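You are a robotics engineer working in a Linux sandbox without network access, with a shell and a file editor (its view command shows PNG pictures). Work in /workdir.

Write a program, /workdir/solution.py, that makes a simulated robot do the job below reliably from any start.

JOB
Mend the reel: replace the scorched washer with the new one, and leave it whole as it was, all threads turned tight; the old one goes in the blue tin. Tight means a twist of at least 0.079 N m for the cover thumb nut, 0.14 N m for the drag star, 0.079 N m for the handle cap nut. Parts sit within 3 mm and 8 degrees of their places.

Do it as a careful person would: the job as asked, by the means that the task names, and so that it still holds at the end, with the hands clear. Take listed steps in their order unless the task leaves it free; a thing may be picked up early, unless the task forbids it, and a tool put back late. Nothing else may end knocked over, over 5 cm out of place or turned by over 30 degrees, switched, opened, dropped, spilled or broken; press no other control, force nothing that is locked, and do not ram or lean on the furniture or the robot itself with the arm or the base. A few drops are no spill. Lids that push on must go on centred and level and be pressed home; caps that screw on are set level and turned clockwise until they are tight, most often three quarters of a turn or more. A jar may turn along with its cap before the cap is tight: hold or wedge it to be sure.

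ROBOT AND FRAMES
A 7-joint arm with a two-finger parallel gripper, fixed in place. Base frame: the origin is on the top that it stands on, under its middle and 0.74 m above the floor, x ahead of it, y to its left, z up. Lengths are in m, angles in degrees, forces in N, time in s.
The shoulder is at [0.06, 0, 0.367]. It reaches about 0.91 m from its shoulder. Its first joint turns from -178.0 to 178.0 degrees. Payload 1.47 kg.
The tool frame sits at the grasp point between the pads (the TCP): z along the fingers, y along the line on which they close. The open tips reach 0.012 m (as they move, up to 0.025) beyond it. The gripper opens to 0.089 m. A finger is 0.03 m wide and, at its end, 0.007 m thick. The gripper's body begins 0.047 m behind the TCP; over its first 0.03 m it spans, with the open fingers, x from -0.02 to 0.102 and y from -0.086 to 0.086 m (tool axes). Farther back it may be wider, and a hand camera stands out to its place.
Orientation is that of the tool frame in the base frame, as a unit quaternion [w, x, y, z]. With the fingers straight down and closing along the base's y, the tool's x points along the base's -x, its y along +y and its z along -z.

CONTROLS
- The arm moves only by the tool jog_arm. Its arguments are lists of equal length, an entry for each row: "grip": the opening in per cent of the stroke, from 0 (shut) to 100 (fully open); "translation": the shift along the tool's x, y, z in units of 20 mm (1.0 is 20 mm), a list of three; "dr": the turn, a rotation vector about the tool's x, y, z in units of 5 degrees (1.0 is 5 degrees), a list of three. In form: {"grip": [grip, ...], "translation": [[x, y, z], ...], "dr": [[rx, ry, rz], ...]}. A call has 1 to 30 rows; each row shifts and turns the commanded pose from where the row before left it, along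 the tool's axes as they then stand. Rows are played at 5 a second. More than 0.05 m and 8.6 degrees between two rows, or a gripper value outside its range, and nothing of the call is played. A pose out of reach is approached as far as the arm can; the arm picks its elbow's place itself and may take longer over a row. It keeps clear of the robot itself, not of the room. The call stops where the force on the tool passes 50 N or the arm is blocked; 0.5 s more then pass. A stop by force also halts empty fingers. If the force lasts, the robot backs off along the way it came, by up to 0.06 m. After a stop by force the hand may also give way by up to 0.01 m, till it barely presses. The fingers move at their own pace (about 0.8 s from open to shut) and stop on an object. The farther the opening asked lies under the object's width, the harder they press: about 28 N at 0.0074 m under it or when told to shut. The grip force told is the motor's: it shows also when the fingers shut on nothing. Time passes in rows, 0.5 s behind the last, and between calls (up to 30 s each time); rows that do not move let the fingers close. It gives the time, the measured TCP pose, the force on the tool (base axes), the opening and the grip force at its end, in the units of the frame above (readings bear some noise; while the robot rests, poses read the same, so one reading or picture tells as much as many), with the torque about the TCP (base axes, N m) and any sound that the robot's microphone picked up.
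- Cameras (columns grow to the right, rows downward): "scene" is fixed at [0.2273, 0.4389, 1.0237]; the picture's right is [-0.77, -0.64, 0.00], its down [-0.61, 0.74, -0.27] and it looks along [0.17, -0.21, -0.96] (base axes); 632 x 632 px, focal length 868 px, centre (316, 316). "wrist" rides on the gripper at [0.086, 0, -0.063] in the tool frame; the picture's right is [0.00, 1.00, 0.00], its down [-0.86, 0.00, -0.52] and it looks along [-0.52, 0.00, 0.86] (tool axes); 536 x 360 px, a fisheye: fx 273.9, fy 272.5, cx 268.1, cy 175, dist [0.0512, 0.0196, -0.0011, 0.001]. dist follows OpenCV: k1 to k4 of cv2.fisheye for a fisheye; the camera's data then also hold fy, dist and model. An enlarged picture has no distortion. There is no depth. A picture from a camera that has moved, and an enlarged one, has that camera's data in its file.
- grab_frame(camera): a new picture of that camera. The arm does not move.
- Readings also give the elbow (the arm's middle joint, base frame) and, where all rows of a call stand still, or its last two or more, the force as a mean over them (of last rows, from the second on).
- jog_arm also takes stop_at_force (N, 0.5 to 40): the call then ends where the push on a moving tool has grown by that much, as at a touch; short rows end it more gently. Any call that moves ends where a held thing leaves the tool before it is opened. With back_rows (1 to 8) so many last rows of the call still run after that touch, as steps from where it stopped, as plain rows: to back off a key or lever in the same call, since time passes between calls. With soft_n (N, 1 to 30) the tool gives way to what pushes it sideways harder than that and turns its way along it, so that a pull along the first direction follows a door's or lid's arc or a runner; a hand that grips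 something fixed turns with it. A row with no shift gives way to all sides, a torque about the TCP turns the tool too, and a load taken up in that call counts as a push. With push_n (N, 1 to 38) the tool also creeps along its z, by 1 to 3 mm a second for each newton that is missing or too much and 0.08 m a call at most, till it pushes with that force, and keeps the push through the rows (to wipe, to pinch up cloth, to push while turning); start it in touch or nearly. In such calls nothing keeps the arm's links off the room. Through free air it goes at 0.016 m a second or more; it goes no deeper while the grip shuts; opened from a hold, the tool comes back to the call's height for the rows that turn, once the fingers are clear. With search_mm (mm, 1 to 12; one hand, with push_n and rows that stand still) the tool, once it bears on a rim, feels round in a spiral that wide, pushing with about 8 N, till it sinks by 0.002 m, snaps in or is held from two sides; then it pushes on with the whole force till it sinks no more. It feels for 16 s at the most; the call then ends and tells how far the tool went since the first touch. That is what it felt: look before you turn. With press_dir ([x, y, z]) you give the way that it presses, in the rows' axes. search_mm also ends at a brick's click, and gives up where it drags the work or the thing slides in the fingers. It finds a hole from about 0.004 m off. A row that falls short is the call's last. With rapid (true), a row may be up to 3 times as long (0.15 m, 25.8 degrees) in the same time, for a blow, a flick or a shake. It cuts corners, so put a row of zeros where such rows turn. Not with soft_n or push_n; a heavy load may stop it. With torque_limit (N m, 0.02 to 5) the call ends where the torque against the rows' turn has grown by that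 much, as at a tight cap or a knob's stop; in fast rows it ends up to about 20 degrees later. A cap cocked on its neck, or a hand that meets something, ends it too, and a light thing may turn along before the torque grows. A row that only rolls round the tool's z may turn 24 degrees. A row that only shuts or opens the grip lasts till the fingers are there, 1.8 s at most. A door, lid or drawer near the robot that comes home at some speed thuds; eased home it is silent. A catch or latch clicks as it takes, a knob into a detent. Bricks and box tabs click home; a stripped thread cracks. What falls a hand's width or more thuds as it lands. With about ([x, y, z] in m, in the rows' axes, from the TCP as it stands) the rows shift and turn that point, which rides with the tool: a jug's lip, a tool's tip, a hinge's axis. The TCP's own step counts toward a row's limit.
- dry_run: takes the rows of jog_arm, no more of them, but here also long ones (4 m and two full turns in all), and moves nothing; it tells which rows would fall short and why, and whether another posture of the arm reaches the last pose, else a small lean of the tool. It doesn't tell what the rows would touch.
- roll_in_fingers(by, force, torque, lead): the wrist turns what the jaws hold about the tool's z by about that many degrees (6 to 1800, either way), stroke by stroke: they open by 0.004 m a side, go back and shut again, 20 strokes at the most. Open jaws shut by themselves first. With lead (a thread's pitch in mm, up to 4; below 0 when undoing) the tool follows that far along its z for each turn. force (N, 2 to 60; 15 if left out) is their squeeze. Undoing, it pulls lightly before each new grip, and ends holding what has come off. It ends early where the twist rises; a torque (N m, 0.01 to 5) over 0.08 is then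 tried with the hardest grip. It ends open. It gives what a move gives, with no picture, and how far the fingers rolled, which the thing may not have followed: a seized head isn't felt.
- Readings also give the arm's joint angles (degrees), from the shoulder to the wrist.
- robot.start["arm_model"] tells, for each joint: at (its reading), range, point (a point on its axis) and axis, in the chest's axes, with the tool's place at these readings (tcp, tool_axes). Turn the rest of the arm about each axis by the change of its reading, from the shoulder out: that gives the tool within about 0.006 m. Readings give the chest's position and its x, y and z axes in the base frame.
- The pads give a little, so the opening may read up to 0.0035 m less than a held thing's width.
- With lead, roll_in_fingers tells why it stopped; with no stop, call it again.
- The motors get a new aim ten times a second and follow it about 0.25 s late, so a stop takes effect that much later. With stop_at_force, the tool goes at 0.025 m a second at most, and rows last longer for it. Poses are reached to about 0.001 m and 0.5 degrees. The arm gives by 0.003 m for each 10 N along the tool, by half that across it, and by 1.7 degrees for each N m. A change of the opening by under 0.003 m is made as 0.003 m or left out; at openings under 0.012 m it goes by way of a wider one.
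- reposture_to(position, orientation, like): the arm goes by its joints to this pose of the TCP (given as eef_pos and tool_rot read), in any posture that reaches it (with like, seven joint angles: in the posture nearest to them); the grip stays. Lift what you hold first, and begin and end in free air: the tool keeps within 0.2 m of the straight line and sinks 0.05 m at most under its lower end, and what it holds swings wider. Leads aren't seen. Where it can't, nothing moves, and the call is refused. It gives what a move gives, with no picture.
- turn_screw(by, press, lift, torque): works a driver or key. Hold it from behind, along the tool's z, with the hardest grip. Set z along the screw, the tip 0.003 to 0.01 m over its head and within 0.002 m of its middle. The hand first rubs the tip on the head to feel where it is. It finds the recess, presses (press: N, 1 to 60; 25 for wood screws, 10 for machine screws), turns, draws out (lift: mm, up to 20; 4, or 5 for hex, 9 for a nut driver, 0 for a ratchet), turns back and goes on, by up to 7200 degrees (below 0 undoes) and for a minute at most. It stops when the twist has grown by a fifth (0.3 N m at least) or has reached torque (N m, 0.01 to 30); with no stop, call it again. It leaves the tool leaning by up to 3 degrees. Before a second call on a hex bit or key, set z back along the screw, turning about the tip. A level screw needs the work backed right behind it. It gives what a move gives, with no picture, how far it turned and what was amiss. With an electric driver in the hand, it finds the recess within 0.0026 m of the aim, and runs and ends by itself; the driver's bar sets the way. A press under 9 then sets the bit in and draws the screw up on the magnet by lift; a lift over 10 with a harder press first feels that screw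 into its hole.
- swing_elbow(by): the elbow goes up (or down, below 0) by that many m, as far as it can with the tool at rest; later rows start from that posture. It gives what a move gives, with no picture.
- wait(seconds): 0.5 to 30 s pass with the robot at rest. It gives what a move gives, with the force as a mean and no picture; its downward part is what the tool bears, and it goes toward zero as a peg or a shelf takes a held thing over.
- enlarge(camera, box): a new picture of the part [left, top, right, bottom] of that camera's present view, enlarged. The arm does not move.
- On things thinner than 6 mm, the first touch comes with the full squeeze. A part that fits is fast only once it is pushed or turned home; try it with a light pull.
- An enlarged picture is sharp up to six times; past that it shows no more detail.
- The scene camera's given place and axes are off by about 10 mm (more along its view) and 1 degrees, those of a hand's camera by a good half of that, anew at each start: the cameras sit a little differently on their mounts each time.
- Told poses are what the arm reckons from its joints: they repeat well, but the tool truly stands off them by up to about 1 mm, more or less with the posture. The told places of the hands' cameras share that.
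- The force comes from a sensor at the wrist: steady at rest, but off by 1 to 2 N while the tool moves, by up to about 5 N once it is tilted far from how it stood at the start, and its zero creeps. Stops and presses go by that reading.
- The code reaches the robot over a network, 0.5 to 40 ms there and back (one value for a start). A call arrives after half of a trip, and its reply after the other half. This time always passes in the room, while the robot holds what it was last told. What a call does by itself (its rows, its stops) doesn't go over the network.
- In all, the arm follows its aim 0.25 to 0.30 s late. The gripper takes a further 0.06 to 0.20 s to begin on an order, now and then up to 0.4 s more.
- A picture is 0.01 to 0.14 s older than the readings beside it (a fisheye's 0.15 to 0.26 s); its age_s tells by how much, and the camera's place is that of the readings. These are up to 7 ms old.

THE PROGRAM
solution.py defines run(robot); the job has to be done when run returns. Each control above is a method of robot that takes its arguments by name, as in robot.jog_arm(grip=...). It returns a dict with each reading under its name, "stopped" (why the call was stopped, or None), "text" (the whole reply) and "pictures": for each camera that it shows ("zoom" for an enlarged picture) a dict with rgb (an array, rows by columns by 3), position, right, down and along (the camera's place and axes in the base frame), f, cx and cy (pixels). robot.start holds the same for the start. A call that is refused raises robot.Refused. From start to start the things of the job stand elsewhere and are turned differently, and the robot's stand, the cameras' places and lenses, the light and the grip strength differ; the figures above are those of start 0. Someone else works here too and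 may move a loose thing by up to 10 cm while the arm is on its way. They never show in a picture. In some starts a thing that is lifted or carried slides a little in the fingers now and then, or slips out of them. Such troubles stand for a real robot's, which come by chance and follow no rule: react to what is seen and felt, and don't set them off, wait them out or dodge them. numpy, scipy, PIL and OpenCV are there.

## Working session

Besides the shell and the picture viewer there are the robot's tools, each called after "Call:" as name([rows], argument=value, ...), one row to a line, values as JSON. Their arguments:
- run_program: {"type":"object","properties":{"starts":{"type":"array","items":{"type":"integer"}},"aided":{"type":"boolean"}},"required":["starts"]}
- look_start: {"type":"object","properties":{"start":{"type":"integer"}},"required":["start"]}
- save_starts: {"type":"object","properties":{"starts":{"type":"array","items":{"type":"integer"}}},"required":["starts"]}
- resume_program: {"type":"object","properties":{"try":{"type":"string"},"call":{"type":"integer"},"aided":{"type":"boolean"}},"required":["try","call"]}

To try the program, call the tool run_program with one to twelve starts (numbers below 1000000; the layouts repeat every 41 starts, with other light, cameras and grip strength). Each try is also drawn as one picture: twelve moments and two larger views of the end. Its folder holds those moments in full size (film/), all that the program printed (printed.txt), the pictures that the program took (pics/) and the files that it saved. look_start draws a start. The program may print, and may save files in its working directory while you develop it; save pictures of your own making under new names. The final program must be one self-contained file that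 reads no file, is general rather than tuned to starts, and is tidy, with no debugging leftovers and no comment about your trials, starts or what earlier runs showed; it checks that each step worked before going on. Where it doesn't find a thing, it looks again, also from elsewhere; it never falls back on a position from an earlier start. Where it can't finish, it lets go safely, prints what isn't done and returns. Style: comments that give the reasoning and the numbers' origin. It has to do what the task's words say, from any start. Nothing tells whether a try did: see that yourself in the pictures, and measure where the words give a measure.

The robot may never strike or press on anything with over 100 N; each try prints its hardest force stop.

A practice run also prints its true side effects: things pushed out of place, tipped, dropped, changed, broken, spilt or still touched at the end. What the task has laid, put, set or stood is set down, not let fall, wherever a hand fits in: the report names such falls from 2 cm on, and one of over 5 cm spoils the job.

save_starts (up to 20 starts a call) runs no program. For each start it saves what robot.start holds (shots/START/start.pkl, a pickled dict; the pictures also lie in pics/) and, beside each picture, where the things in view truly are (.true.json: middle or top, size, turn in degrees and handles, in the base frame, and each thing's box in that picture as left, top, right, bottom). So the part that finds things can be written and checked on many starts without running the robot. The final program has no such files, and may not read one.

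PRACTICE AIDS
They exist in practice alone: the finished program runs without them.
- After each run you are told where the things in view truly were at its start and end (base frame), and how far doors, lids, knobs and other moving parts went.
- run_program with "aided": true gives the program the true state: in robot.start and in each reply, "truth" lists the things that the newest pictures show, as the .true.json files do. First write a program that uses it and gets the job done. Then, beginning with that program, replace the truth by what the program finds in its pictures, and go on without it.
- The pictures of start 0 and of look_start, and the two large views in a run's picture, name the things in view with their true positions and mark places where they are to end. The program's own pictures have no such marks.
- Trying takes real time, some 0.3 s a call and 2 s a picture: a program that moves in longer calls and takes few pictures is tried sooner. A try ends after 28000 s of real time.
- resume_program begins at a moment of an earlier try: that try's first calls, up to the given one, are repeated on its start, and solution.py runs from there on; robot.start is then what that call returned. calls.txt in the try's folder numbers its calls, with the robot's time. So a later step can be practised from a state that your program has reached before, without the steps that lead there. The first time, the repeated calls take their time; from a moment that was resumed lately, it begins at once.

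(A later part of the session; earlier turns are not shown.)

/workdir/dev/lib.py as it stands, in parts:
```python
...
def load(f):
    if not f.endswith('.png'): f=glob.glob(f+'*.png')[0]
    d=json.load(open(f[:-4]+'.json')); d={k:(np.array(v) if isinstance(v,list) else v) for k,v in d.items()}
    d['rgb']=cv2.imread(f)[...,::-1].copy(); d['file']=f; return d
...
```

Call:
run_program(starts=[0,1,2,3,4,5,6,7,9,10,11,12])

```text
start 0: the program ran to its end; ended at 6120 s after 1992 calls; force stops 0; side effects: none; picture: runs/034_start0/film.png
truly, at the start (base frame, m): new washer middle [0.283, 0.269, 0.033], turned -135.0 degrees; reel side cover middle [0.484, 0.307, 0.103], turned -135.0 degrees; drag sleeve middle [0.465, 0.288, 0.112], turned -135.0 degrees; reel handle middle [0.453, 0.276, 0.159], turned -135.0 degrees; cover thumb nut middle [0.475, 0.348, 0.112], turned -135.0 degrees; cover thumb nut middle [0.525, 0.298, 0.112], turned -135.0 degrees; drag star middle [0.465, 0.288, 0.129], turned -135.0 degrees; handle cap nut middle [0.465, 0.288, 0.151], turned -135.0 degrees; tin top [0.191, 0.177, 0.022], turned -135.0 degrees; blue tin middle [0.191, 0.177, 0.029], turned -135.0 degrees
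truly, at the end (base frame, m): main gear middle [0.464, 0.289, 0.089], turned -135.0 degrees; new washer middle [0.283, 0.269, 0.033], turned -135.0 degrees; reel side cover middle [0.447, 0.277, 0.106], turned -147.0 degrees; drag sleeve middle [0.44, 0.226, 0.03], turned -138.0 degrees; reel handle middle [0.337, 0.38, 0.039], turned -135.0 degrees; cover thumb nut middle [0.444, 0.391, 0.025], turned -109.0 degrees; drag star middle [0.332, 0.094, 0.023], turned -135.0 degrees; handle cap nut middle [0.39, 0.313, 0.025], turned -149.0 degrees; scorched washer middle [0.464, 0.289, 0.097], turned -135.0 degrees; tin top [0.191, 0.177, 0.022], turned -135.0 degrees; trolling reel frame middle [0.485, 0.306, 0.086], turned -135.0 degrees; reel project board middle [0.456, 0.336, 0.018], turned -135.0 degrees; reel leaflet middle [0.641, 0.067, 0.133], turned -146.0 degrees
the handle cap nut slipped out of the fingers
the handle slipped out of the fingers
the handle fell back on its post
the drag star slipped out of the fingers
the sleeve slipped out of the fingers
the cover thumb nut slipped out of the fingers
the cover thumb nut slipped out of the fingers
the cover slipped out of the fingers
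the cover was not found
the cover was not found
the arm was stopped: the pose is out of reach
the cover was not found
the cover was not found
the arm was stopped: the pose is out of reach
the cover was not found
the cover was not found
the arm was stopped: the pose is out of reach
FAILED Trouble('too many tries')

start 1: the program ran to its end; ended at 347 s after 181 calls; force stops 0; side effects: rl cap on the floor; picture: runs/034_start1/film.png
truly, at the start (base frame, m): new washer middle [0.233, -0.247, 0.033], turned 135.0 degrees; reel side cover middle [0.272, -0.449, 0.103], turned 135.0 degrees; reel handle middle [0.241, -0.418, 0.159], turned 135.0 degrees; cover thumb nut middle [0.313, -0.439, 0.112], turned 135.0 degrees; cover thumb nut middle [0.263, -0.49, 0.112], turned 135.0 degrees; drag star middle [0.253, -0.43, 0.129], turned 135.0 degrees; handle cap nut middle [0.253, -0.43, 0.151], turned 135.0 degrees; tin top [0.141, -0.156, 0.022], turned 135.0 degrees; trolling reel frame middle [0.271, -0.45, 0.086], turned 135.0 degrees; reel project board middle [0.301, -0.421, 0.018], turned 135.0 degrees; reel leaflet middle [0.125, -0.649, 0.133], turned 138.0 degrees
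truly, at the end (base frame, m): new washer middle [0.233, -0.247, 0.033], turned 135.0 degrees; reel side cover middle [0.272, -0.449, 0.103], turned 135.0 degrees; drag sleeve middle [0.254, -0.43, 0.112], turned 135.0 degrees; reel handle middle [0.242, -0.418, 0.159], turned 135.0 degrees; cover thumb nut middle [0.313, -0.439, 0.112], turned 135.0 degrees; cover thumb nut middle [0.263, -0.49, 0.112], turned 135.0 degrees; drag star middle [0.253, -0.43, 0.129], turned 135.0 degrees; handle cap nut middle [0.766, -0.468, -0.732], turned 121.0 degrees; tin top [0.142, -0.156, 0.022], turned 135.0 degrees; trolling reel frame middle [0.271, -0.45, 0.086], turned 135.0 degrees; reel project board middle [0.301, -0.421, 0.018], turned 135.0 degrees; blue tin middle [0.142, -0.156, 0.029], turned 135.0 degrees; reel leaflet middle [0.125, -0.649, 0.133], turned 138.0 degrees
the handle cap nut slipped out of the fingers
the fingers did not close on the handle cap nut
the fingers did not close on the handle cap nut
the arm was stopped: the pose is out of reach
the arm was stopped: the pose is out of reach
the arm was stopped: the pose is out of reach
the arm was stopped: the pose is out of reach
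the arm was stopped: the pose is out of reach
the arm was stopped: the pose is out of reach
the arm was stopped: the pose is out of reach
FAILED Trouble('too many tries')

start 2: the program ran to its end; ended at 4418 s after 1538 calls; force stops 0; side effects: none; picture: runs/034_start2/film.png
truly, at the start (base frame, m): new washer middle [0.304, -0.247, 0.033], turned 135.0 degrees; reel side cover middle [0.343, -0.449, 0.103], turned 135.0 degrees; drag sleeve middle [0.324, -0.43, 0.112], turned 135.0 degrees; reel handle middle [0.312, -0.418, 0.159], turned 135.0 degrees; cover thumb nut middle [0.384, -0.439, 0.112], turned 135.0 degrees; cover thumb nut middle [0.333, -0.49, 0.112], turned 135.0 degrees; drag star middle [0.324, -0.43, 0.129], turned 135.0 degrees; handle cap nut middle [0.324, -0.43, 0.151], turned 135.0 degrees; tin top [0.212, -0.155, 0.022], turned 135.0 degrees; trolling reel frame middle [0.342, -0.45, 0.086], turned 135.0 degrees; reel project board middle [0.371, -0.421, 0.018], turned 135.0 degrees
truly, at the end (base frame, m): new washer middle [0.304, -0.247, 0.033], turned 135.0 degrees; reel side cover middle [0.314, -0.412, 0.106], turned 160.0 degrees; drag sleeve middle [0.493, -0.397, 0.03], turned -35.0 degrees; reel handle middle [0.459, -0.405, 0.039], turned -76.0 degrees; cover thumb nut middle [0.539, -0.447, 0.025], turned -140.0 degrees; cover thumb nut middle [0.123, -0.29, 0.025], turned 159.0 degrees; drag star middle [0.246, -0.411, 0.023], turned -94.0 degrees; handle cap nut middle [0.39, -0.291, 0.025], turned 51.0 degrees; tin top [0.212, -0.156, 0.022], turned 135.0 degrees; trolling reel frame middle [0.343, -0.45, 0.086], turned 138.0 degrees; reel project board middle [0.372, -0.421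, 0.018], turned 135.0 degrees; blue tin middle [0.212, -0.156, 0.029], turned 135.0 degrees; reel leaflet middle [0.159, -0.681, 0.133], turned 119.0 degrees
the handle cap nut slipped out of the fingers
the handle slipped out of the fingers
the drag star slipped out of the fingers
the sleeve slipped out of the fingers
the cover thumb nut slipped out of the fingers
the cover thumb nut slipped out of the fingers
the cover slipped out of the fingers
the cover was not found
the arm was stopped: the pose is out of reach
the arm was stopped: the pose is out of reach
the cover was not found
the arm was stopped: the pose is out of reach
the arm was stopped: the pose is out of reach
the arm was stopped: the pose is out of reach
the arm was stopped: the pose is out of reach
the arm was stopped: the pose is out of reach
FAILED Trouble('too many tries')

start 3: the program ran to its end; ended at 598 s after 208 calls; force stops 0; side effects: none; picture: runs/034_start3/film.png
truly, at the start (base frame, m): new washer middle [0.39, 0.04, 0.033], turned 180.0 degrees; reel side cover middle [0.56, -0.075, 0.103], turned 180.0 degrees; drag sleeve middle [0.533, -0.075, 0.112], turned -180.0 degrees; reel handle middle [0.516, -0.075, 0.159], turned 180.0 degrees; cover thumb nut middle [0.582, -0.039, 0.112], turned 180.0 degrees; cover thumb nut middle [0.582, -0.111, 0.112], turned 180.0 degrees; drag star middle [0.533, -0.075, 0.129], turned 180.0 degrees; handle cap nut middle [0.533, -0.075, 0.151], turned 180.0 degrees; tin top [0.26, 0.04, 0.022], turned -180.0 degrees; blue tin middle [0.26, 0.04, 0.029], turned -180.0 degrees
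truly, at the end (base frame, m): new washer middle [0.39, 0.04, 0.033], turned 180.0 degrees; reel side cover middle [0.559, -0.075, 0.103], turned -180.0 degrees; drag sleeve middle [0.533, -0.075, 0.112], turned -180.0 degrees; reel handle middle [0.515, -0.076, 0.159], turned -180.0 degrees; cover thumb nut middle [0.581, -0.039, 0.112], turned -180.0 degrees; cover thumb nut middle [0.582, -0.111, 0.112], turned -180.0 degrees; drag star middle [0.533, -0.075, 0.129], turned -180.0 degrees; handle cap nut middle [0.502, -0.043, 0.026], turned -180.0 degrees; tin top [0.26, 0.04, 0.022], turned -180.0 degrees; trolling reel frame middle [0.56, -0.077, 0.086], turned -180.0 degrees; reel project board middle [0.56, -0.035, 0.018], turned -180.0 degrees; blue tin middle [0.26, 0.04, 0.029], turned -180.0 degrees; reel leaflet middle [0.481, -0.333, 0.133], turned 172.0 degrees
the handle cap nut slipped out of the fingers
the handle cap nut lies where the hand can't get at it
the handle cap nut lies where the hand can't get at it
the handle cap nut lies where the hand can't get at it
the handle cap nut lies where the hand can't get at it
the handle cap nut lies where the hand can't get at it
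the handle cap nut lies where the hand can't get at it
the handle cap nut lies where the hand can't get at it
the handle cap nut lies where the hand can't get at it
the handle cap nut lies where the hand can't get at it
FAILED Trouble('too many tries')

start 4: the program ran to its end; ended at 5295 s after 2229 calls; force stops 0; side effects: none; picture: runs/034_start4/film.png
truly, at the start (base frame, m): new washer middle [0.39, 0.04, 0.033], turned 180.0 degrees; reel side cover middle [0.56, -0.075, 0.103], turned 180.0 degrees; reel handle middle [0.516, -0.075, 0.159], turned 180.0 degrees; cover thumb nut middle [0.582, -0.039, 0.112], turned 180.0 degrees; cover thumb nut middle [0.582, -0.111, 0.112], turned 180.0 degrees; drag star middle [0.533, -0.075, 0.129], turned 180.0 degrees; handle cap nut middle [0.533, -0.075, 0.151], turned 180.0 degrees; tin top [0.26, 0.04, 0.022], turned -180.0 degrees; trolling reel frame middle [0.56, -0.077, 0.086], turned 180.0 degrees; reel leaflet middle [0.579, -0.351, 0.133], turned -168.0 degrees; reel project board middle [0.56, -0.035, 0.018], turned -180.0 degrees; blue tin middle [0.26, 0.04, 0.029], turned -180.0 degrees
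truly, at the end (base frame, m): new washer middle [0.39, 0.04, 0.033], turned 180.0 degrees; reel side cover middle [0.56, -0.074, 0.103], turned -176.0 degrees; drag sleeve middle [0.533, -0.076, 0.112], turned -176.0 degrees; reel handle middle [0.689, 0.032, 0.039], turned 60.0 degrees; cover thumb nut middle [0.579, -0.037, 0.112], turned -176.0 degrees; cover thumb nut middle [0.584, -0.109, 0.112], turned -176.0 degrees; drag star middle [0.364, -0.09, 0.023], turned 154.0 degrees; handle cap nut middle [0.479, 0.036, 0.025], turned 110.0 degrees; tin top [0.26, 0.04, 0.022], turned -180.0 degrees; trolling reel frame middle [0.56, -0.076, 0.086], turned -176.0 degrees; reel project board middle [0.56, -0.035, 0.018], turned -180.0 degrees; reel leaflet middle [0.579, -0.351, 0.133], turned -168.0 degrees
the handle cap nut slipped out of the fingers
the handle slipped out of the fingers
the drag star slipped out of the fingers
the drag star could not be set upright
the drag star could not be set upright
the drag star could not be set upright
the drag star could not be set upright
the drag star could not be set upright
the drag star could not be set upright
the drag star could not be set upright
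the drag star could not be set upright
the drag star could not be set upright
FAILED Trouble('too many tries')

start 5: the program ran to its end; ended at 1268 s after 495 calls; force stops 0; side effects: rl nut2 on the floor; picture: runs/034_start5/film.png
truly, at the start (base frame, m): new washer middle [0.283, 0.269, 0.033], turned -135.0 degrees; reel side cover middle [0.484, 0.308, 0.103], turned -135.0 degrees; reel handle middle [0.453, 0.277, 0.159], turned -135.0 degrees; cover thumb nut middle [0.474, 0.349, 0.112], turned -135.0 degrees; cover thumb nut middle [0.525, 0.298, 0.112], turned -135.0 degrees; drag star middle [0.465, 0.288, 0.129], turned -135.0 degrees; handle cap nut middle [0.465, 0.288, 0.151], turned -135.0 degrees; tin top [0.191, 0.177, 0.022], turned -135.0 degrees; trolling reel frame middle [0.486, 0.306, 0.086], turned -135.0 degrees; reel project board middle [0.456, 0.336, 0.018], turned -135.0 degrees; blue tin middle [0.191, 0.177, 0.029], turned -135.0 degrees; reel leaflet middle [0.753, 0.2, 0.133], turned -128.0 degrees
truly, at the end (base frame, m): main gear middle [0.467, 0.288, 0.089], turned -131.0 degrees; new washer middle [0.283, 0.269, 0.033], turned -135.0 degrees; reel side cover middle [0.377, 0.198, 0.037], turned -130.0 degrees; drag sleeve middle [0.42, 0.426, 0.03], turned -78.0 degrees; reel handle middle [0.349, 0.313, 0.039], turned 106.0 degrees; cover thumb nut middle [0.403, 0.382, 0.025], turned -94.0 degrees; drag star middle [0.326, 0.087, 0.023], turned 46.0 degrees; handle cap nut middle [0.384, 0.318, 0.025], turned -152.0 degrees; scorched washer middle [0.467, 0.288, 0.097], turned -131.0 degrees; tin top [0.191, 0.177, 0.022], turned -135.0 degrees; trolling reel frame middle [0.486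, 0.307, 0.086], turned -131.0 degrees; blue tin middle [0.191, 0.177, 0.029], turned -135.0 degrees; reel project board middle [0.456, 0.336, 0.018], turned -135.0 degrees; reel leaflet middle [0.753, 0.2, 0.133], turned -128.0 degrees
the handle cap nut slipped out of the fingers
the handle slipped out of the fingers
the drag star slipped out of the fingers
the sleeve slipped out of the fingers
the cover thumb nut slipped out of the fingers
the cover thumb nut slipped out of the fingers

start 6: the program ran to its end; ended at 379 s after 183 calls; force stops 0; side effects: rl cap is still touched; picture: runs/034_start6/film.png
truly, at the start (base frame, m): new washer middle [0.283, 0.269, 0.033], turned -135.0 degrees; reel side cover middle [0.484, 0.307, 0.103], turned -135.0 degrees; drag sleeve middle [0.465, 0.288, 0.112], turned -135.0 degrees; reel handle middle [0.453, 0.276, 0.159], turned -135.0 degrees; cover thumb nut middle [0.475, 0.348, 0.112], turned -135.0 degrees; cover thumb nut middle [0.525, 0.298, 0.112], turned -135.0 degrees; drag star middle [0.465, 0.288, 0.129], turned -135.0 degrees; handle cap nut middle [0.465, 0.288, 0.151], turned -135.0 degrees; tin top [0.191, 0.177, 0.022], turned -135.0 degrees; reel leaflet middle [0.63, 0.11, 0.133], turned -137.0 degrees; trolling reel frame middle [0.486, 0.306, 0.086], turned -135.0 degrees; reel project board middle [0.456, 0.336, 0.018], turned -135.0 degrees; blue tin middle [0.191, 0.177, 0.029], turned -135.0 degrees
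truly, at the end (base frame, m): new washer middle [0.283, 0.269, 0.033], turned -135.0 degrees; reel side cover middle [0.484, 0.307, 0.103], turned -134.0 degrees; drag sleeve middle [0.465, 0.289, 0.112], turned -134.0 degrees; reel handle middle [0.453, 0.276, 0.159], turned -134.0 degrees; cover thumb nut middle [0.474, 0.348, 0.112], turned -134.0 degrees; cover thumb nut middle [0.525, 0.298, 0.112], turned -134.0 degrees; drag star middle [0.465, 0.288, 0.129], turned -134.0 degrees; handle cap nut middle [0.331, 0.355, 0.054], turned 136.0 degrees; reel project board middle [0.456, 0.336, 0.018], turned -135.0 degrees; trolling reel frame middle [0.485, 0.306, 0.086], turned -134.0 degrees; blue tin middle [0.191, 0.177, 0.029], turned -135.0 degrees; reel leaflet middle [0.63, 0.11, 0.133], turned -137.0 degrees
the handle cap nut slipped out of the fingers
the arm was stopped: the pose is out of reach
the arm was stopped: the pose is out of reach
the arm was stopped: the pose is out of reach
the arm was stopped: the pose is out of reach
the arm was stopped: the pose is out of reach
the arm was stopped: the pose is out of reach
the arm was stopped: the pose is out of reach
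the arm was stopped: the pose is out of reach
the arm was stopped: the pose is out of reach
FAILED Trouble('too many tries')

start 7: the program ran to its end; ended at 1254 s after 466 calls; force stops 0; side effects: none; picture: runs/034_start7/film.png
truly, at the start (base frame, m): new washer middle [0.269, -0.283, 0.033], turned 135.0 degrees; reel side cover middle [0.308, -0.484, 0.103], turned 135.0 degrees; reel handle middle [0.277, -0.453, 0.159], turned 135.0 degrees; cover thumb nut middle [0.349, -0.474, 0.112], turned 135.0 degrees; cover thumb nut middle [0.298, -0.525, 0.112], turned 135.0 degrees; drag star middle [0.289, -0.465, 0.129], turned 135.0 degrees; handle cap nut middle [0.289, -0.465, 0.151], turned 135.0 degrees; tin top [0.177, -0.191, 0.022], turned 135.0 degrees; trolling reel frame middle [0.306, -0.486, 0.086], turned 135.0 degrees; blue tin middle [0.177, -0.191, 0.029], turned 135.0 degrees; reel project board middle [0.336, -0.456, 0.018], turned 135.0 degrees
truly, at the end (base frame, m): new washer middle [0.269, -0.283, 0.033], turned 135.0 degrees; reel side cover middle [0.308, -0.483, 0.103], turned 134.0 degrees; drag sleeve middle [0.29, -0.464, 0.112], turned 134.0 degrees; reel handle middle [0.464, -0.491, 0.039], turned 133.0 degrees; cover thumb nut middle [0.349, -0.474, 0.112], turned 134.0 degrees; cover thumb nut middle [0.297, -0.524, 0.112], turned 134.0 degrees; drag star middle [0.289, -0.464, 0.135], turned 136.0 degrees; handle cap nut middle [0.355, -0.326, 0.025], turned -92.0 degrees; tin top [0.177, -0.191, 0.022], turned 135.0 degrees; trolling reel frame middle [0.307, -0.485, 0.086], turned 134.0 degrees; reel project board middle [0.336, -0.456, 0.018], turned 135.0 degrees; blue tin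 middle [0.177, -0.191, 0.029], turned 135.0 degrees; reel leaflet middle [0.152, -0.715, 0.133], turned 137.0 degrees
the handle cap nut slipped out of the fingers
the handle slipped out of the fingers
the drag star slipped out of the fingers
the arm was stopped: the pose is out of reach
the arm was stopped: the pose is out of reach
the arm was stopped: the pose is out of reach
the arm was stopped: the pose is out of reach
the arm was stopped: the pose is out of reach
the arm was stopped: the pose is out of reach
the arm was stopped: the pose is out of reach
the arm was stopped: the pose is out of reach
the arm was stopped: the pose is out of reach
FAILED Trouble('too many tries')

start 9: the program ran to its end; ended at 5701 s after 2557 calls; force stops 0; side effects: none; picture: runs/034_start9/film.png
truly, at the start (base frame, m): new washer middle [0.269, -0.283, 0.033], turned 135.0 degrees; reel side cover middle [0.308, -0.484, 0.103], turned 135.0 degrees; reel handle middle [0.277, -0.453, 0.159], turned 135.0 degrees; cover thumb nut middle [0.349, -0.474, 0.112], turned 135.0 degrees; cover thumb nut middle [0.298, -0.525, 0.112], turned 135.0 degrees; drag star middle [0.289, -0.465, 0.129], turned 135.0 degrees; handle cap nut middle [0.289, -0.465, 0.151], turned 135.0 degrees; tin top [0.177, -0.191, 0.022], turned 135.0 degrees; reel leaflet middle [0.128, -0.697, 0.133], turned 145.0 degrees; trolling reel frame middle [0.306, -0.486, 0.086], turned 135.0 degrees
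truly, at the end (base frame, m): new washer middle [0.269, -0.283, 0.033], turned 135.0 degrees; reel side cover middle [0.308, -0.484, 0.103], turned 138.0 degrees; drag sleeve middle [0.289, -0.466, 0.112], turned 138.0 degrees; reel handle middle [0.399, -0.406, 0.039], turned -47.0 degrees; cover thumb nut middle [0.349, -0.472, 0.112], turned 138.0 degrees; cover thumb nut middle [0.301, -0.525, 0.112], turned 138.0 degrees; drag star middle [0.226, -0.359, 0.023], turned -40.0 degrees; handle cap nut middle [0.369, -0.327, 0.025], turned 30.0 degrees; tin top [0.177, -0.191, 0.022], turned 135.0 degrees; trolling reel frame middle [0.307, -0.485, 0.086], turned 138.0 degrees; reel project board middle [0.336, -0.456, 0.018], turned 135.0 degrees; reel leaflet middle [0.128, -0.697, 0.133], turned 145.0 degrees
the handle cap nut slipped out of the fingers
the handle slipped out of the fingers
the fingers did not close on the handle
the drag star slipped out of the fingers
the drag star could not be set upright
the drag star could not be set upright
the drag star could not be set upright
the drag star could not be set upright
the drag star could not be set upright
the drag star could not be set upright
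the drag star could not be set upright
the drag star could not be set upright
the drag star could not be set upright
FAILED Trouble('too many tries')

start 10: the program ran to its end; ended at 1673 s after 661 calls; force stops 0; side effects: none; picture: runs/034_start10/film.png
truly, at the start (base frame, m): new washer middle [0.269, -0.283, 0.033], turned 135.0 degrees; reel side cover middle [0.308, -0.484, 0.103], turned 135.0 degrees; drag sleeve middle [0.289, -0.465, 0.112], turned 135.0 degrees; reel handle middle [0.277, -0.453, 0.159], turned 135.0 degrees; cover thumb nut middle [0.349, -0.474, 0.112], turned 135.0 degrees; cover thumb nut middle [0.298, -0.525, 0.112], turned 135.0 degrees; drag star middle [0.289, -0.465, 0.129], turned 135.0 degrees; handle cap nut middle [0.289, -0.465, 0.151], turned 135.0 degrees; tin top [0.177, -0.191, 0.022], turned 135.0 degrees; trolling reel frame middle [0.306, -0.486, 0.086], turned 135.0 degrees; reel project board middle [0.336, -0.456, 0.018], turned 135.0 degrees; blue tin middle [0.177, -0.191, 0.029], turned 135.0 degrees; reel leaflet middle [0.165, -0.711, 0.133], turned 127.0 degrees
truly, at the end (base frame, m): main gear middle [0.286, -0.467, 0.089], turned 142.0 degrees; new washer middle [0.269, -0.282, 0.033], turned 135.0 degrees; reel side cover middle [0.21, -0.364, 0.037], turned 142.0 degrees; drag sleeve middle [0.189, -0.436, 0.03], turned 143.0 degrees; reel handle middle [0.46, -0.486, 0.039], turned 135.0 degrees; cover thumb nut middle [0.38, -0.447, 0.025], turned 176.0 degrees; cover thumb nut middle [0.116, -0.38, 0.025], turned 148.0 degrees; drag star middle [0.369, -0.396, 0.023], turned 128.0 degrees; handle cap nut middle [0.327, -0.348, 0.025], turned 66.0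 degrees; scorched washer middle [0.286, -0.467, 0.097], turned 142.0 degrees; tin top [0.177, -0.191, 0.022], turned 135.0 degrees; blue tin middle [0.177, -0.191, 0.029], turned 135.0 degrees; trolling reel frame middle [0.307, -0.485, 0.086], turned 143.0 degrees; reel project board middle [0.336, -0.456, 0.018], turned 135.0 degrees; reel leaflet middle [0.165, -0.711, 0.133], turned 127.0 degrees
the handle cap nut slipped out of the fingers
the handle slipped out of the fingers
the drag star slipped out of the fingers
the sleeve slipped out of the fingers
the arm was stopped: the pose is out of reach
the arm was stopped: the pose is out of reach
the cover thumb nut slipped out of the fingers
the cover thumb nut slipped out of the fingers

start 11: the program ran to its end; ended at 5269 s after 1952 calls; force stops 0; side effects: none; picture: runs/034_start11/film.png
truly, at the start (base frame, m): new washer middle [0.269, -0.283, 0.033], turned 135.0 degrees; reel side cover middle [0.308, -0.484, 0.103], turned 135.0 degrees; reel handle middle [0.277, -0.453, 0.159], turned 135.0 degrees; cover thumb nut middle [0.349, -0.474, 0.112], turned 135.0 degrees; cover thumb nut middle [0.298, -0.525, 0.112], turned 135.0 degrees; drag star middle [0.289, -0.465, 0.129], turned 135.0 degrees; handle cap nut middle [0.289, -0.465, 0.151], turned 135.0 degrees; tin top [0.177, -0.191, 0.022], turned 135.0 degrees; trolling reel frame middle [0.306, -0.486, 0.086], turned 135.0 degrees; reel project board middle [0.336, -0.456, 0.018], turned 135.0 degrees; blue tin middle [0.177, -0.191, 0.029], turned 135.0 degrees
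truly, at the end (base frame, m): main gear middle [0.289, -0.465, 0.089], turned 132.0 degrees; new washer middle [0.269, -0.282, 0.033], turned 135.0 degrees; reel side cover middle [0.049, -0.464, 0.021], turned -122.0 degrees; drag sleeve middle [0.374, -0.355, 0.03], turned 75.0 degrees; reel handle middle [0.065, -0.329, 0.039], turned 133.0 degrees; cover thumb nut middle [0.471, -0.444, 0.025], turned 106.0 degrees; cover thumb nut middle [0.208, -0.473, 0.025], turned 147.0 degrees; drag star middle [0.306, -0.389, 0.023], turned -46.0 degrees; handle cap nut middle [0.356, -0.313, 0.025], turned 132.0 degrees; scorched washer middle [0.289, -0.465, 0.097], turned 130.0 degrees; tin top [0.177, -0.191, 0.022], turned 135.0 degrees; blue tin middle [0.177, -0.191, 0.029], turned 135.0 degrees; trolling reel frame middle [0.307, -0.485, 0.086], turned 138.0 degrees; reel project board middle [0.336, -0.456, 0.018], turned 135.0 degrees; blue fishing t-shirt middle [-0.222, -0.28, 0.035], its own corners (two of the hem, then the upper outer ends) [[-0.168, -0.34, 0.002], [-0.235, -0.3, 0.001], [-0.164, -0.199, 0.001], [-0.231, -0.375, 0.003]], the middle of its top edge [-0.25, -0.178, 0.002], 17% lying open
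the handle cap nut slipped out of the fingers
the handle cap nut fell back on its post
the handle slipped out of the fingers
the drag star slipped out of the fingers
the sleeve slipped out of the fingers
the cover thumb nut slipped out of the fingers
the cover thumb nut slipped out of the fingers
the cover thumb nut could not be set upright
the cover slipped out of the fingers
the cover was not found
the arm was stopped: the pose is out of reach
the arm was stopped: the pose is out of reach
the arm was stopped: the pose is out of reach
the arm was stopped: the pose is out of reach
the arm was stopped: the pose is out of reach
the arm was stopped: the pose is out of reach
the arm was stopped: the pose is out of reach
the arm was stopped: the pose is out of reach
FAILED Trouble('too many tries')

start 12: the program ran to its end; ended at 3921 s after 1898 calls; force stops 0; side effects: none; picture: runs/034_start12/film.png
truly, at the start (base frame, m): new washer middle [0.248, 0.304, 0.033], turned -135.0 degrees; reel side cover middle [0.449, 0.343, 0.103], turned -135.0 degrees; drag sleeve middle [0.43, 0.324, 0.112], turned -135.0 degrees; reel handle middle [0.418, 0.312, 0.159], turned -135.0 degrees; cover thumb nut middle [0.439, 0.384, 0.112], turned -135.0 degrees; cover thumb nut middle [0.49, 0.333, 0.112], turned -135.0 degrees; drag star middle [0.43, 0.324, 0.129], turned -135.0 degrees; handle cap nut middle [0.43, 0.324, 0.151], turned -135.0 degrees; tin top [0.156, 0.212, 0.022], turned -135.0 degrees; reel leaflet middle [0.639, 0.142, 0.133], turned -130.0 degrees; trolling reel frame middle [0.45, 0.341, 0.086], turned -135.0 degrees
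truly, at the end (base frame, m): new washer middle [0.248, 0.304, 0.033], turned -135.0 degrees; reel side cover middle [0.449, 0.343, 0.103], turned -135.0 degrees; drag sleeve middle [0.43, 0.325, 0.112], turned -135.0 degrees; reel handle middle [0.313, 0.357, 0.039], turned 106.0 degrees; cover thumb nut middle [0.439, 0.384, 0.112], turned -135.0 degrees; drag star middle [0.438, 0.503, 0.023], turned -45.0 degrees; handle cap nut middle [0.363, 0.33, 0.025], turned -68.0 degrees; reel project board middle [0.421, 0.371, 0.018], turned -135.0 degrees; trolling reel frame middle [0.45, 0.342, 0.086], turned -135.0 degrees; reel leaflet middle [0.639, 0.142, 0.133], turned -130.0 degrees; blue tin middle [0.156, 0.212, 0.029], turned -135.0 degrees
the handle cap nut slipped out of the fingers
the handle cap nut could not be set upright
the handle slipped out of the fingers
the drag star slipped out of the fingers
the drag star could not be set upright
the drag star could not be set upright
the drag star could not be set upright
the drag star slipped out of the fingers
the drag star could not be set upright
the drag star slipped out of the fingers
the drag star could not be set upright
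the drag star could not be set upright
the drag star slipped out of the fingers
FAILED Trouble('too many tries')
```

```bash
cd /workdir; cat > tmp/lg.sh <<'E'
#!/bin/bash
# lg.sh RUN FROMPATTERN N
awk -v p="$2" '$0~p{f=1} f{print}' runs/$1/log.txt | grep -v "    lie\|saved\|undo\|  pull\|pinpoint\|^reel \|on reel\|calib\|^seek\|^guess\|^mount\|grasp c\|lifted\|sound" | sed 's/ t=[0-9]* / /; s/ Tz=[-0-9.]* *//; s/ base \[.*//; s/  */ /g' | cut -c1-${4:-130} | head -${3:-30}
E
chmod +x tmp/lg.sh; for s in 1 6; do echo "#### $s"; tmp/lg.sh 034_start$s FALL 26; done; echo "#### 7"; tmp/lg.sh 034_start7 "FALL drag" 12;  echo "#### 10"; tmp/lg.sh 034_start10 "FALL sleeve" 12
```

```text
#### 1
FALL handle cap nut k=2/5
 !! DROP handle cap nut at [ 0.076 -0.099 0.167 36.015] c=110 p=(79.4,-96.5) tip=170.4 e=(0.1,0.3,-0.2) yaw=35.9 w=27.7 F=(-0.6,0.
 !! TROUBLE the handle cap nut slipped out of the fingers c=110 p=(79.4,-96.5) tip=170.4 e=(0.1,0.3,-0.2) yaw=35.9 w=27.7 F=(-0.6,
 comb handle cap nut 1,-1 0.30 [ 151.377 -103.859 18. ]
FOUND handle cap nut c=121 [ 166.894 -108.996 44.829] tilt 132
 way 451 [-45.014 0. 0. ] span 0.019 release 0
 fetch c=128 p=(160.8,-103.7) tip=41.5 e=(-0.3,-0.4,0.1) yaw=-45.2 w=0.0 F=(-0.1,0.5,0.6)
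 !! TROUBLE the fingers did not close on the handle cap nut c=129 p=(160.8,-103.7) tip=40.7 e=(-0.3,-0.4,0.1) yaw=-45.2 w=26.9 F=(
FOUND handle cap nut c=140 [ 168.574 -113.635 43.039] tilt 108
 way 78 [-13.018 -57.865 0. ] span 0.0156 release 16
 way 82 [-13.018 -52.865 0. ] span 0.0156 release 20
 way 87 [-13.018 -47.865 0. ] span 0.0156 release 26
 fetch c=149 p=(176.5,-114.8) tip=40.7 e=(-0.0,0.6,0.3) yaw=-13.0 w=0.0 F=(-0.4,0.8,0.7)
 !! TROUBLE the fingers did not close on the handle cap nut c=150 p=(175.6,-115.4) tip=39.7 e=(-0.9,-0.0,0.2) yaw=-13.0 w=24.1 F=(
 !! TROUBLE the arm was stopped: the pose is out of reach c=157 p=(127.6,-94.0) tip=163.3 e=(0.0,0.0,0.0) yaw=92.9 w=88.8 F=(-0.2,
 !! TROUBLE the arm was stopped: the pose is out of reach c=161 p=(121.8,-90.9) tip=206.2 e=(0.0,0.0,0.0) yaw=106.3 w=88.8 F=(-0.4
 !! TROUBLE the arm was stopped: the pose is out of reach c=165 p=(118.0,-89.7) tip=219.3 e=(0.0,0.0,0.0) yaw=112.6 w=88.8 F=(-0.5
 !! TROUBLE the arm was stopped: the pose is out of reach c=169 p=(116.1,-89.5) tip=225.7 e=(0.0,0.0,0.0) yaw=116.3 w=88.8 F=(-0.4
 !! TROUBLE the arm was stopped: the pose is out of reach c=173 p=(114.8,-89.7) tip=231.1 e=(0.0,0.0,0.0) yaw=118.2 w=88.8 F=(0.0,
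 !! TROUBLE the arm was stopped: the pose is out of reach c=177 p=(113.5,-89.7) tip=234.2 e=(0.0,0.0,0.0) yaw=119.1 w=88.8 F=(-0.2
 !! TROUBLE the arm was stopped: the pose is out of reach c=181 p=(113.0,-89.9) tip=235.1 e=(0.0,0.0,0.0) yaw=120.0 w=88.8 F=(-0.3
Traceback (most recent call last):
 File "solution.py", line 1778, in run
 try: f(robot)
 ~^^^^^^^
 File "solution.py", line 1852, in run
#### 6
FALL handle cap nut k=3/5
 !! DROP handle cap nut at [ 0.088 -0.124 0.167 35.974] c=101 p=(91.6,-121.9) tip=169.5 e=(0.3,-0.0,-0.3) yaw=36.1 w=27.6 F=(0.1,-
 !! TROUBLE the handle cap nut slipped out of the fingers c=101 p=(91.6,-121.9) tip=169.5 e=(0.3,-0.0,-0.3) yaw=36.1 w=27.6 F=(0.1
 comb handle cap nut 1,-1 0.79 [ 62.764 -71.704 18. ]
FOUND handle cap nut c=113 [ 60.592 -69.733 22.499] tilt 177
 way 308 [69.988 37.781 -1.612] span 0.0156 release -46
 fetch c=121 p=(59.3,-76.1) tip=23.4 e=(0.1,-0.0,0.4) yaw=69.9 w=15.6 F=(-0.2,-0.1,0.1)
 stand 0.025 30 -46 44 [ 109.597 -129.499 46.471]
 stood -0.2 c=137 p=(110.3,-130.1) foot=26.8 e=(0.6,-0.5,-0.0) yaw=29.9 w=15.6 F=(0.4,0.0,0.4)
 comb handle cap nut 1,-2 0.63 [ 113.727 -132.467 18. ]
FOUND handle cap nut c=160 [ 113.777 -129.121 25.818] tilt 90
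 way 20 [24.073 4.828 -0. ] span 0.0156 release -62
 fetch c=167 p=(104.5,-133.4) tip=19.9 e=(-0.4,-0.1,-0.2) yaw=24.1 w=15.9 F=(0.2,0.4,0.5)
 stand 0.025 -30 -62 None [ 88.243 -149.003 43.51 ]
 !! TROUBLE the arm was stopped: the pose is out of reach c=175 p=(88.1,-149.2) foot=50.4 e=(0.0,0.0,0.0) yaw=-29.9 w=15.9 F=(0.6,
 !! TROUBLE the arm was stopped: the pose is out of reach c=176 p=(88.2,-149.1) foot=50.6 e=(0.0,0.0,0.0) yaw=-29.8 w=15.9 F=(0.6,
 !! TROUBLE the arm was stopped: the pose is out of reach c=177 p=(88.3,-149.2) foot=50.6 e=(0.0,0.0,0.0) yaw=-29.8 w=15.9 F=(0.6,
 !! TROUBLE the arm was stopped: the pose is out of reach c=178 p=(88.2,-149.1) foot=50.6 e=(0.0,0.0,0.0) yaw=-29.8 w=15.9 F=(0.6,
 !! TROUBLE the arm was stopped: the pose is out of reach c=179 p=(88.3,-149.2) foot=50.6 e=(0.0,0.0,0.0) yaw=-29.8 w=15.9 F=(0.6,
 !! TROUBLE the arm was stopped: the pose is out of reach c=180 p=(88.3,-149.2) foot=50.6 e=(0.0,0.0,0.0) yaw=-29.8 w=15.9 F=(0.7,
 !! TROUBLE the arm was stopped: the pose is out of reach c=181 p=(88.3,-149.2) foot=50.6 e=(0.0,0.0,0.0) yaw=-29.8 w=15.9 F=(0.6,
 !! TROUBLE the arm was stopped: the pose is out of reach c=182 p=(88.3,-149.2) foot=50.6 e=(0.0,0.0,0.0) yaw=-29.8 w=15.9 F=(0.6,
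 !! TROUBLE the arm was stopped: the pose is out of reach c=183 p=(88.2,-149.1) foot=50.6 e=(0.0,0.0,0.0) yaw=-29.8 w=15.9 F=(0.7,
Traceback (most recent call last):
 File "solution.py", line 1778, in run
 try: f(robot)
#### 7
FALL drag star k=1/4
 !! DROP drag star at [ 0.074 -0.07 0.16 120.696] c=343 p=(72.8,-69.7) tip=166.0 e=(0.8,0.3,0.0) yaw=120.4 w=62.5 F=(-0.4,-0.1,-0.
 !! TROUBLE the drag star slipped out of the fingers c=343 p=(72.8,-69.7) tip=166.0 e=(0.8,0.3,0.0) yaw=120.4 w=62.5 F=(-0.4,-0.1,
 comb drag star 1,-1 0.25 [ 144.408 -104.602 18. ]
 comb drag star 1,-1 0.20 [ 88.433 -121.461 18. ]
 comb drag star 1,0 0.24 [57.115 36.031 18. ]
 !! TROUBLE the arm was stopped: the pose is out of reach c=366 p=(49.6,4.1) tip=179.9 e=(0.0,0.0,0.0) yaw=-135.8 w=88.7 F=(0.2,-0
 comb drag star 1,-1 0.25 [ 144.39 -112.593 18. ]
 !! TROUBLE the arm was stopped: the pose is out of reach c=373 p=(107.0,-95.4) tip=145.0 e=(0.0,0.0,0.0) yaw=149.9 w=88.7 F=(-0.0
 comb drag star 1,-1 0.25 [ 145.916 -100.11 18. ]
 !! TROUBLE the arm was stopped: the pose is out of reach c=386 p=(89.3,-8.7) tip=184.6 e=(0.0,0.0,0.0) yaw=130.8 w=88.7 F=(0.1,-0
 comb drag star 1,-1 0.23 [ 144.41 -103.603 18. ]
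#### 10
FALL sleeve k=4/6
 !! DROP sleeve at [0.172 0.08 0.16 7.699] c=395 p=(179.9,57.1) tip=170.8 e=(0.1,-0.2,0.0) yaw=-0.2 w=25.6 F=(1.1,-0.3,0.6)heard: 
 !! TROUBLE the sleeve slipped out of the fingers c=395 p=(179.9,57.1) tip=170.8 e=(0.1,-0.2,0.0) yaw=-0.2 w=25.6 F=(1.1,-0.3,0.6)
 comb sleeve 2,1 0.36 [188.93 97.897 0. ]
 comb sleeve 2,1 0.35 [227.553 103.738 0. ]
 !! TROUBLE the arm was stopped: the pose is out of reach c=412 p=(234.9,72.1) tip=187.7 e=(0.0,0.0,0.0) yaw=126.2 w=88.8 F=(0.8,-
 !! TROUBLE the arm was stopped: the pose is out of reach c=416 p=(232.8,70.9) tip=237.3 e=(0.0,0.0,0.0) yaw=125.7 w=88.8 F=(1.0,-
 comb sleeve 2,1 0.38 [137.523 125.747 18. ]
 comb sleeve 2,1 0.36 [152.906 141.052 18. ]
 comb sleeve 1,1 0.67 [110.675 45.399 0. ]
FOUND sleeve c=449 [117.966 49.374 30.774] tilt 0
== cover thumb nut
```

```bash
cd /workdir && python3 - <<'E'
import pickle
s=pickle.load(open('shots/8/start.pkl','rb'))
for j in s['arm_model']['joints'] if 'joints' in s['arm_model'] else s['arm_model']: print(j)
print([k for k in s])
E
sed -n '152,160p' runs/034_start1/calls.txt; sed -n '364,367p' runs/034_start7/calls.txt; ls runs/034_start1 | head -30 | tr '\n' ' '
for s in 4 9 12; do echo "#### $s"; tmp/lg.sh 034_start$s "FALL drag" 400 | grep -v "fetch c\|way \|stood" | head -14; done
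```

```text
at
range
point
axis
slides
tcp
tool_axes
['stopped', 'text', 't', 'eef_pos', 'tool_rot', 'ft_force', 'wrist_torque', 'width', 'finger_force', 'joint angles', 'elbow', 'chest position', 'chest axes', 'pictures', 'arm_model']
152 316.2 s jog_arm
153 317.0 s jog_arm
154 319.6 s jog_arm
155 320.4 s jog_arm
156 321.7 s jog_arm
157 326.1 s jog_arm
158 327.7 s jog_arm
159 328.5 s jog_arm
160 329.2 s jog_arm
364 904.7 s jog_arm
365 905.2 s enlarge
366 910.3 s jog_arm
367 911.7 s jog_arm
calls.txt film film.png log.txt pics printed.txt solution.py state_c110.pkl state_c129.pkl state_c150.pkl state_c157.pkl state_c161.pkl state_c165.pkl state_c169.pkl state_c173.pkl state_c177.pkl state_c181.pkl state_drop110.pkl state_f121.pkl state_f140.pkl #### 4
FALL drag star k=1/5
 !! DROP drag star at [ 0.02 -0.074 0.16 119.926] c=337 p=(19.9,-73.9) tip=166.0 e=(0.0,0.2,-0.3) yaw=120.0 w=62.4 F=(-0.1,-0.0,-0
 !! TROUBLE the drag star slipped out of the fingers c=337 p=(19.9,-73.9) tip=166.0 e=(0.0,0.2,-0.3) yaw=120.0 w=62.4 F=(-0.1,-0.0
 comb drag star 0,-1 0.23 [ 55.135 -41.312 18. ]
 comb drag star 0,-1 0.22 [-45.171 -51.114 18. ]
 comb drag star 1,-1 0.26 [ 66.739 -35.594 18. ]
 comb drag star 1,-1 0.21 [ 145.075 -110.531 18. ]
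 comb drag star 0,0 0.77 [ 36.7 -32.522 106. ]
FOUND drag star c=386 [ 37.013 -32.541 111.038] tilt 180
 stand 0.01 -60 -6 44 [227.196 -44.749 42.597]
FOUND drag star c=431 [219.759 -32.848 22.831] tilt 180
 stand 0.025 -150 -6 44 [161.629 -26.949 43.231]
FOUND drag star c=476 [158.292 -28.117 22.32 ] tilt 180
 stand 0.025 0 2 -56 [184.367 13.22 44.417]
#### 9
FALL drag star k=2/8
 !! DROP drag star at [ 0.136 0.031 0.16 118.551] c=458 p=(137.5,20.0) tip=166.0 e=(0.2,-0.4,0.0) yaw=113.3 w=62.5 F=(0.0,-0.4,-1.
 !! TROUBLE the drag star slipped out of the fingers c=458 p=(137.5,20.0) tip=166.0 e=(0.2,-0.4,0.0) yaw=113.3 w=62.5 F=(0.0,-0.4,
 comb drag star 2,0 0.28 [105.589 -2.662 18. ]
 comb drag star 1,0 0.62 [85.974 13.975 18. ]
FOUND drag star c=482 [86.936 15.06 29.715] tilt 165
 stand 0.025 0 -28 -56 [262.938 14.08 45.487]
FOUND drag star c=516 [261.925 13.59 23.303] tilt 179
 stand 0.025 -90 2 -56 [278.984 43.56 42.946]
FOUND drag star c=550 [279.531 31.339 22.525] tilt 180
 stand 0.025 0 2 -56 [250.376 12.978 44.432]
FOUND drag star c=584 [262.661 12.554 23.408] tilt 179
 stand 0.025 -90 2 -56 [284.943 31.618 42.901]
FOUND drag star c=619 [285.737 19.952 23.408] tilt 179
#### 12
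FALL drag star k=3/5
 !! DROP drag star at [ 0.016 -0.124 0.16 120.449] c=454 p=(15.0,-124.6) tip=166.8 e=(-0.1,-0.3,0.4) yaw=120.0 w=62.4 F=(0.4,-0.0,
 !! TROUBLE the drag star slipped out of the fingers c=454 p=(15.0,-124.6) tip=166.8 e=(-0.1,-0.3,0.4) yaw=120.0 w=62.4 F=(0.4,-0.
 comb drag star 0,-1 0.72 [ 21.967 -80.99 18. ]
FOUND drag star c=465 [ 21.3 -81.847 30.623] tilt 164
 stand 0.025 -30 -8 -56 [-120.796 -121.274 43.018]
FOUND drag star c=500 [-117.088 -124.008 22.824] tilt 180
 stand 0.025 90 -6 44 [-127.975 -122.034 42.798]
FOUND drag star c=541 [-128.687 -122.832 22.435] tilt 179
 stand 0.025 -30 2 -56 [-132.165 -118.228 44.415]
FOUND drag star c=572 [-122.358 -124.826 23.277] tilt 180
 stand 0.025 60 -2 44 [ -62.261 -113.827 42.958]
FOUND drag star c=605 [ -68.228 -123.27 22.731] tilt 179
 stand 0.025 90 -2 44 [ -86.035 -123.318 44.793]
```

```bash
cd /workdir && python3 - <<'E'
import pickle
s=pickle.load(open('shots/8/start.pkl','rb'))
m=s['arm_model']; print(m['range']); print(m['at']); print(m['point']); print(m['axis']); print(m['tcp'])
E
ls runs/034_start0/film | tr '\n' ' '; python3 - <<'E'
import cv2,glob,numpy as np
ims=[]
for s in (0,2,11,3):
    im=cv2.imread(f'/workdir/runs/034_start{s}/film.png'); ims.append(im[600:])
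cv2.imwrite('/workdir/tmp/a.png',np.vstack(ims))
E
```

```text
[[-175.0, 175.0], [-116.0, 118.0], [-175.0, 175.0], [-3.0, 181.0], [-175.0, 175.0], [-95.0, 178.0], [-175.0, 175.0]]
[57.62, -4.32, 6.02, 118.02, 0.49, 66.27, -116.56]
[[0.06, 0.0, 0.0], [0.06, 0.0, 0.0], [0.0482, -0.0186, 0.2922], [0.0714, 0.0283, 0.2961], [0.225, 0.3369, 0.2293], [0.225, 0.3369, 0.2293], [0.259, 0.4049, 0.1323]]
[[0.0, 0.0, 1.0], [-0.8446, 0.5355, 0.0], [-0.0404, -0.0636, 0.9972], [-0.8959, 0.4442, -0.0079], [0.4095, 0.8188, -0.4023], [-0.8944, 0.4473, 0.0], [0.0001, 0.0001, -1.0]]
[0.259, 0.4049, -0.0175]
00_0s.png 01_110s.png 02_223s.png 03_583s.png 04_1025s.png 05_1405s.png 06_2153s.png 07_2807s.png 08_3472s.png 09_4291s.png 10_5011s.png 11_6120s.png 
```

View /workdir/tmp/a.png

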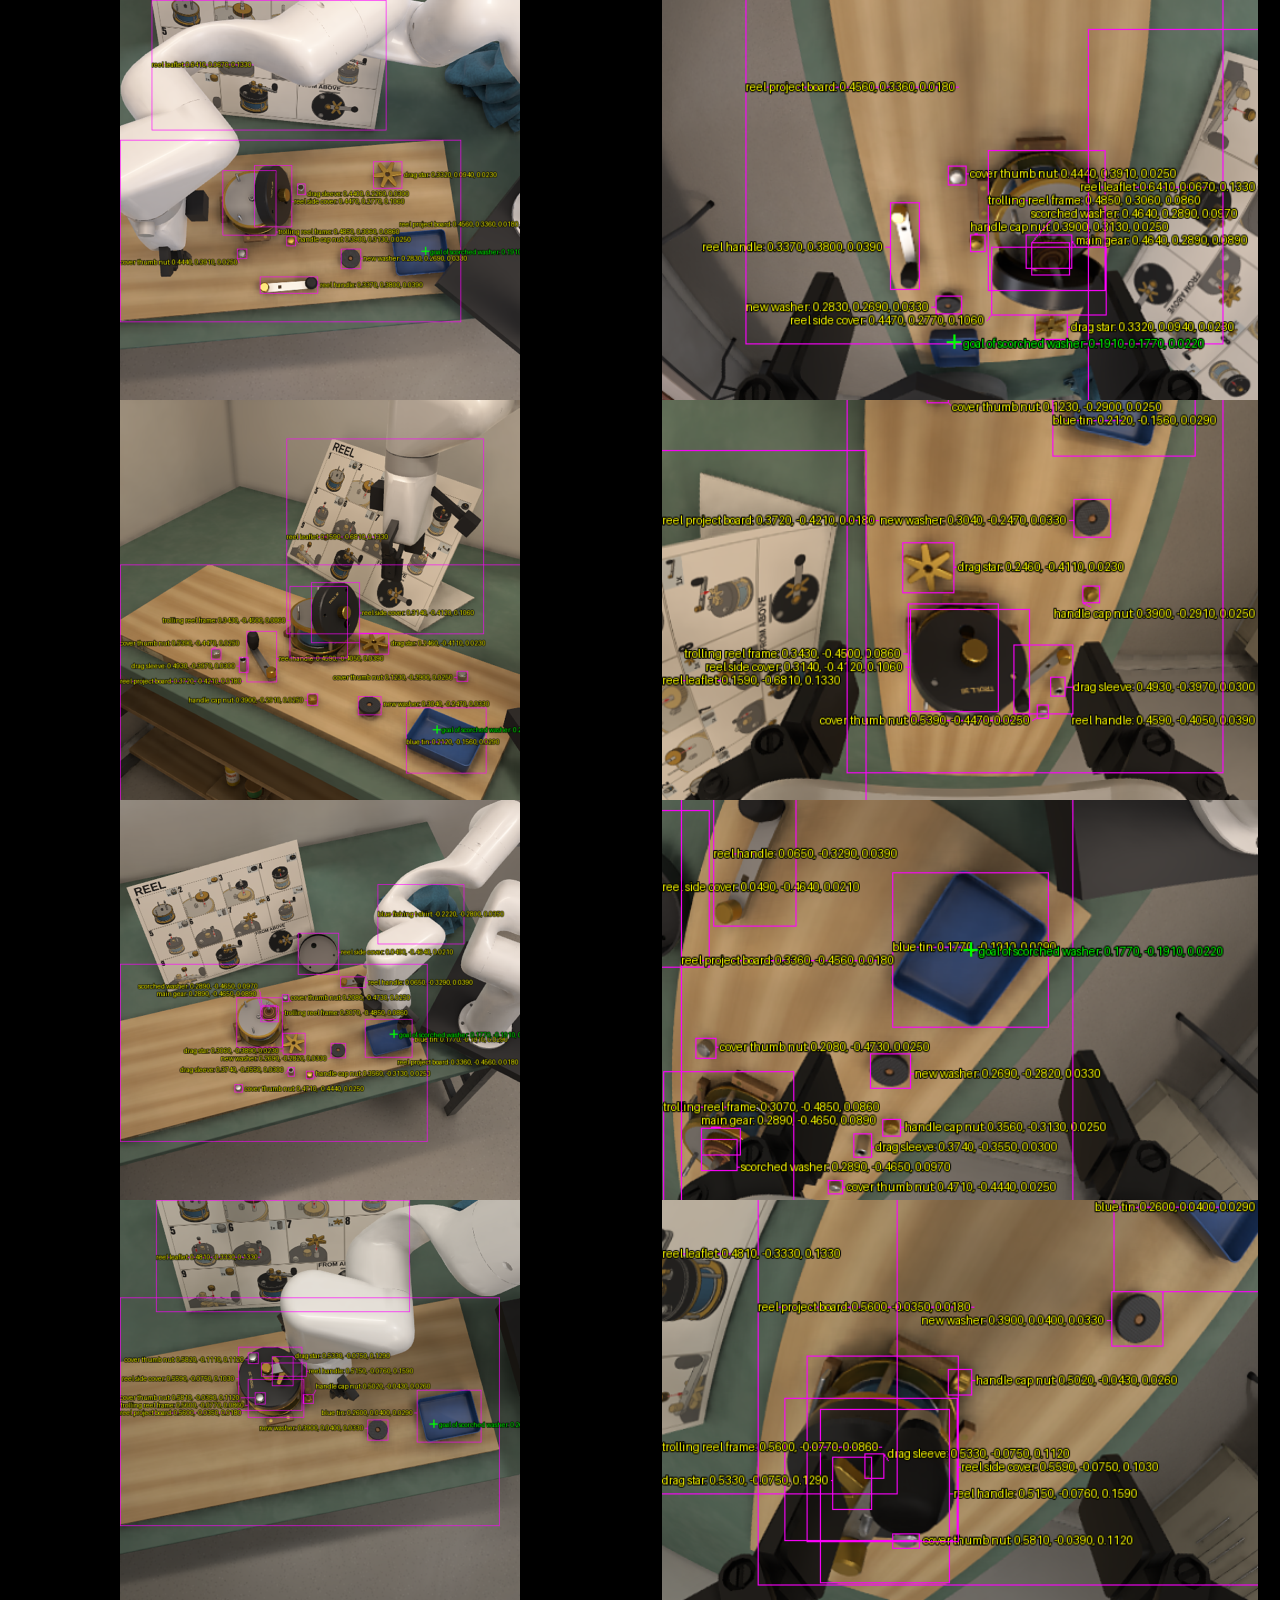

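```bash
cd /workdir && grep -H "!! DROP" runs/0[0-2]*/log.txt runs/03[0-2]*/log.txt | grep -v "^runs/028" | sed 's/runs\///; s/\/log.txt: *!! DROP//; s/ e=.*w=/ w=/; s/ F=.*//; s/  */ /g' | awk '{k=$0; sub(/^[0-9]*_/,"",k); if(!(k in s)){s[k]=1; print}}' | cut -c1-140
```

```text
027_start46 drag star at [-0.11 -0.06 0.058 -0.476] c=202 t=387 p=(-109.9,-60.6) tip=59.9 w=25.6
027_start48 drag star at [-0.11 -0.06 0.13 0.82] c=195 t=380 p=(-111.4,-58.9) tip=132.5 w=4.0
027_start49 cover thumb nut at [ 0.051 -0.137 0.123 19.395] c=463 t=848 p=(38.8,-140.7) tip=126.8 w=0.0
027_start49 handle cap nut at [ 0.025 -0.155 0.042 6.208] c=764 t=1410 p=(12.9,-157.7) tip=45.8 w=0.0
027_start57 cover at [0.2 0.013 0.128 0.403] c=450 t=837 p=(199.6,8.5) tip=154.3 w=0.0
027_start57 cover at [ 0.202 0.015 0.041 -0.17 ] c=470 t=862 p=(202.3,10.6) tip=66.9 w=0.0
029_start58 sleeve at [ 0.17 0.074 0.16 -1.697] c=191 t=405 p=(167.8,79.7) tip=172.2 w=0.0
029_start58 cover at [ 0. -0. 0.101 -0.159] c=416 t=811 p=(0.1,0.1) tip=127.4 w=0.0
029_start60 handle cap nut at [ 0.085 -0.125 0.156 36.014] c=108 t=216 p=(88.0,-122.9) tip=160.5 w=0.0
029_start60 drag star at [ -0.006 -0.043 0.16 120.67 ] c=527 t=1145 p=(-5.9,-43.3) tip=161.9 w=3.7
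029_start67 drag star at [ -0.02 -0.13 0.16 119.502] c=183 t=386 p=(-21.4,-129.8) tip=161.0 w=26.7
029_start67 cover at [0.15 0.001 0.034 1.286] c=379 t=785 p=(150.2,-4.1) tip=59.2 w=0.0
029_start68 cover at [ 0.15 0. 0.043 -0.261] c=318 t=679 p=(151.4,2.1) tip=69.6 w=0.0
029_start68 drag star at [ -0.02 -0.13 0.131 120.081] c=565 t=1186 p=(-17.0,-128.6) tip=132.8 w=0.0
032_start8 cover thumb nut at [ 0.164 0.035 0.077 -171.2 ] c=664 t=1450 p=(168.2,23.1) tip=73.2 w=0.0
```

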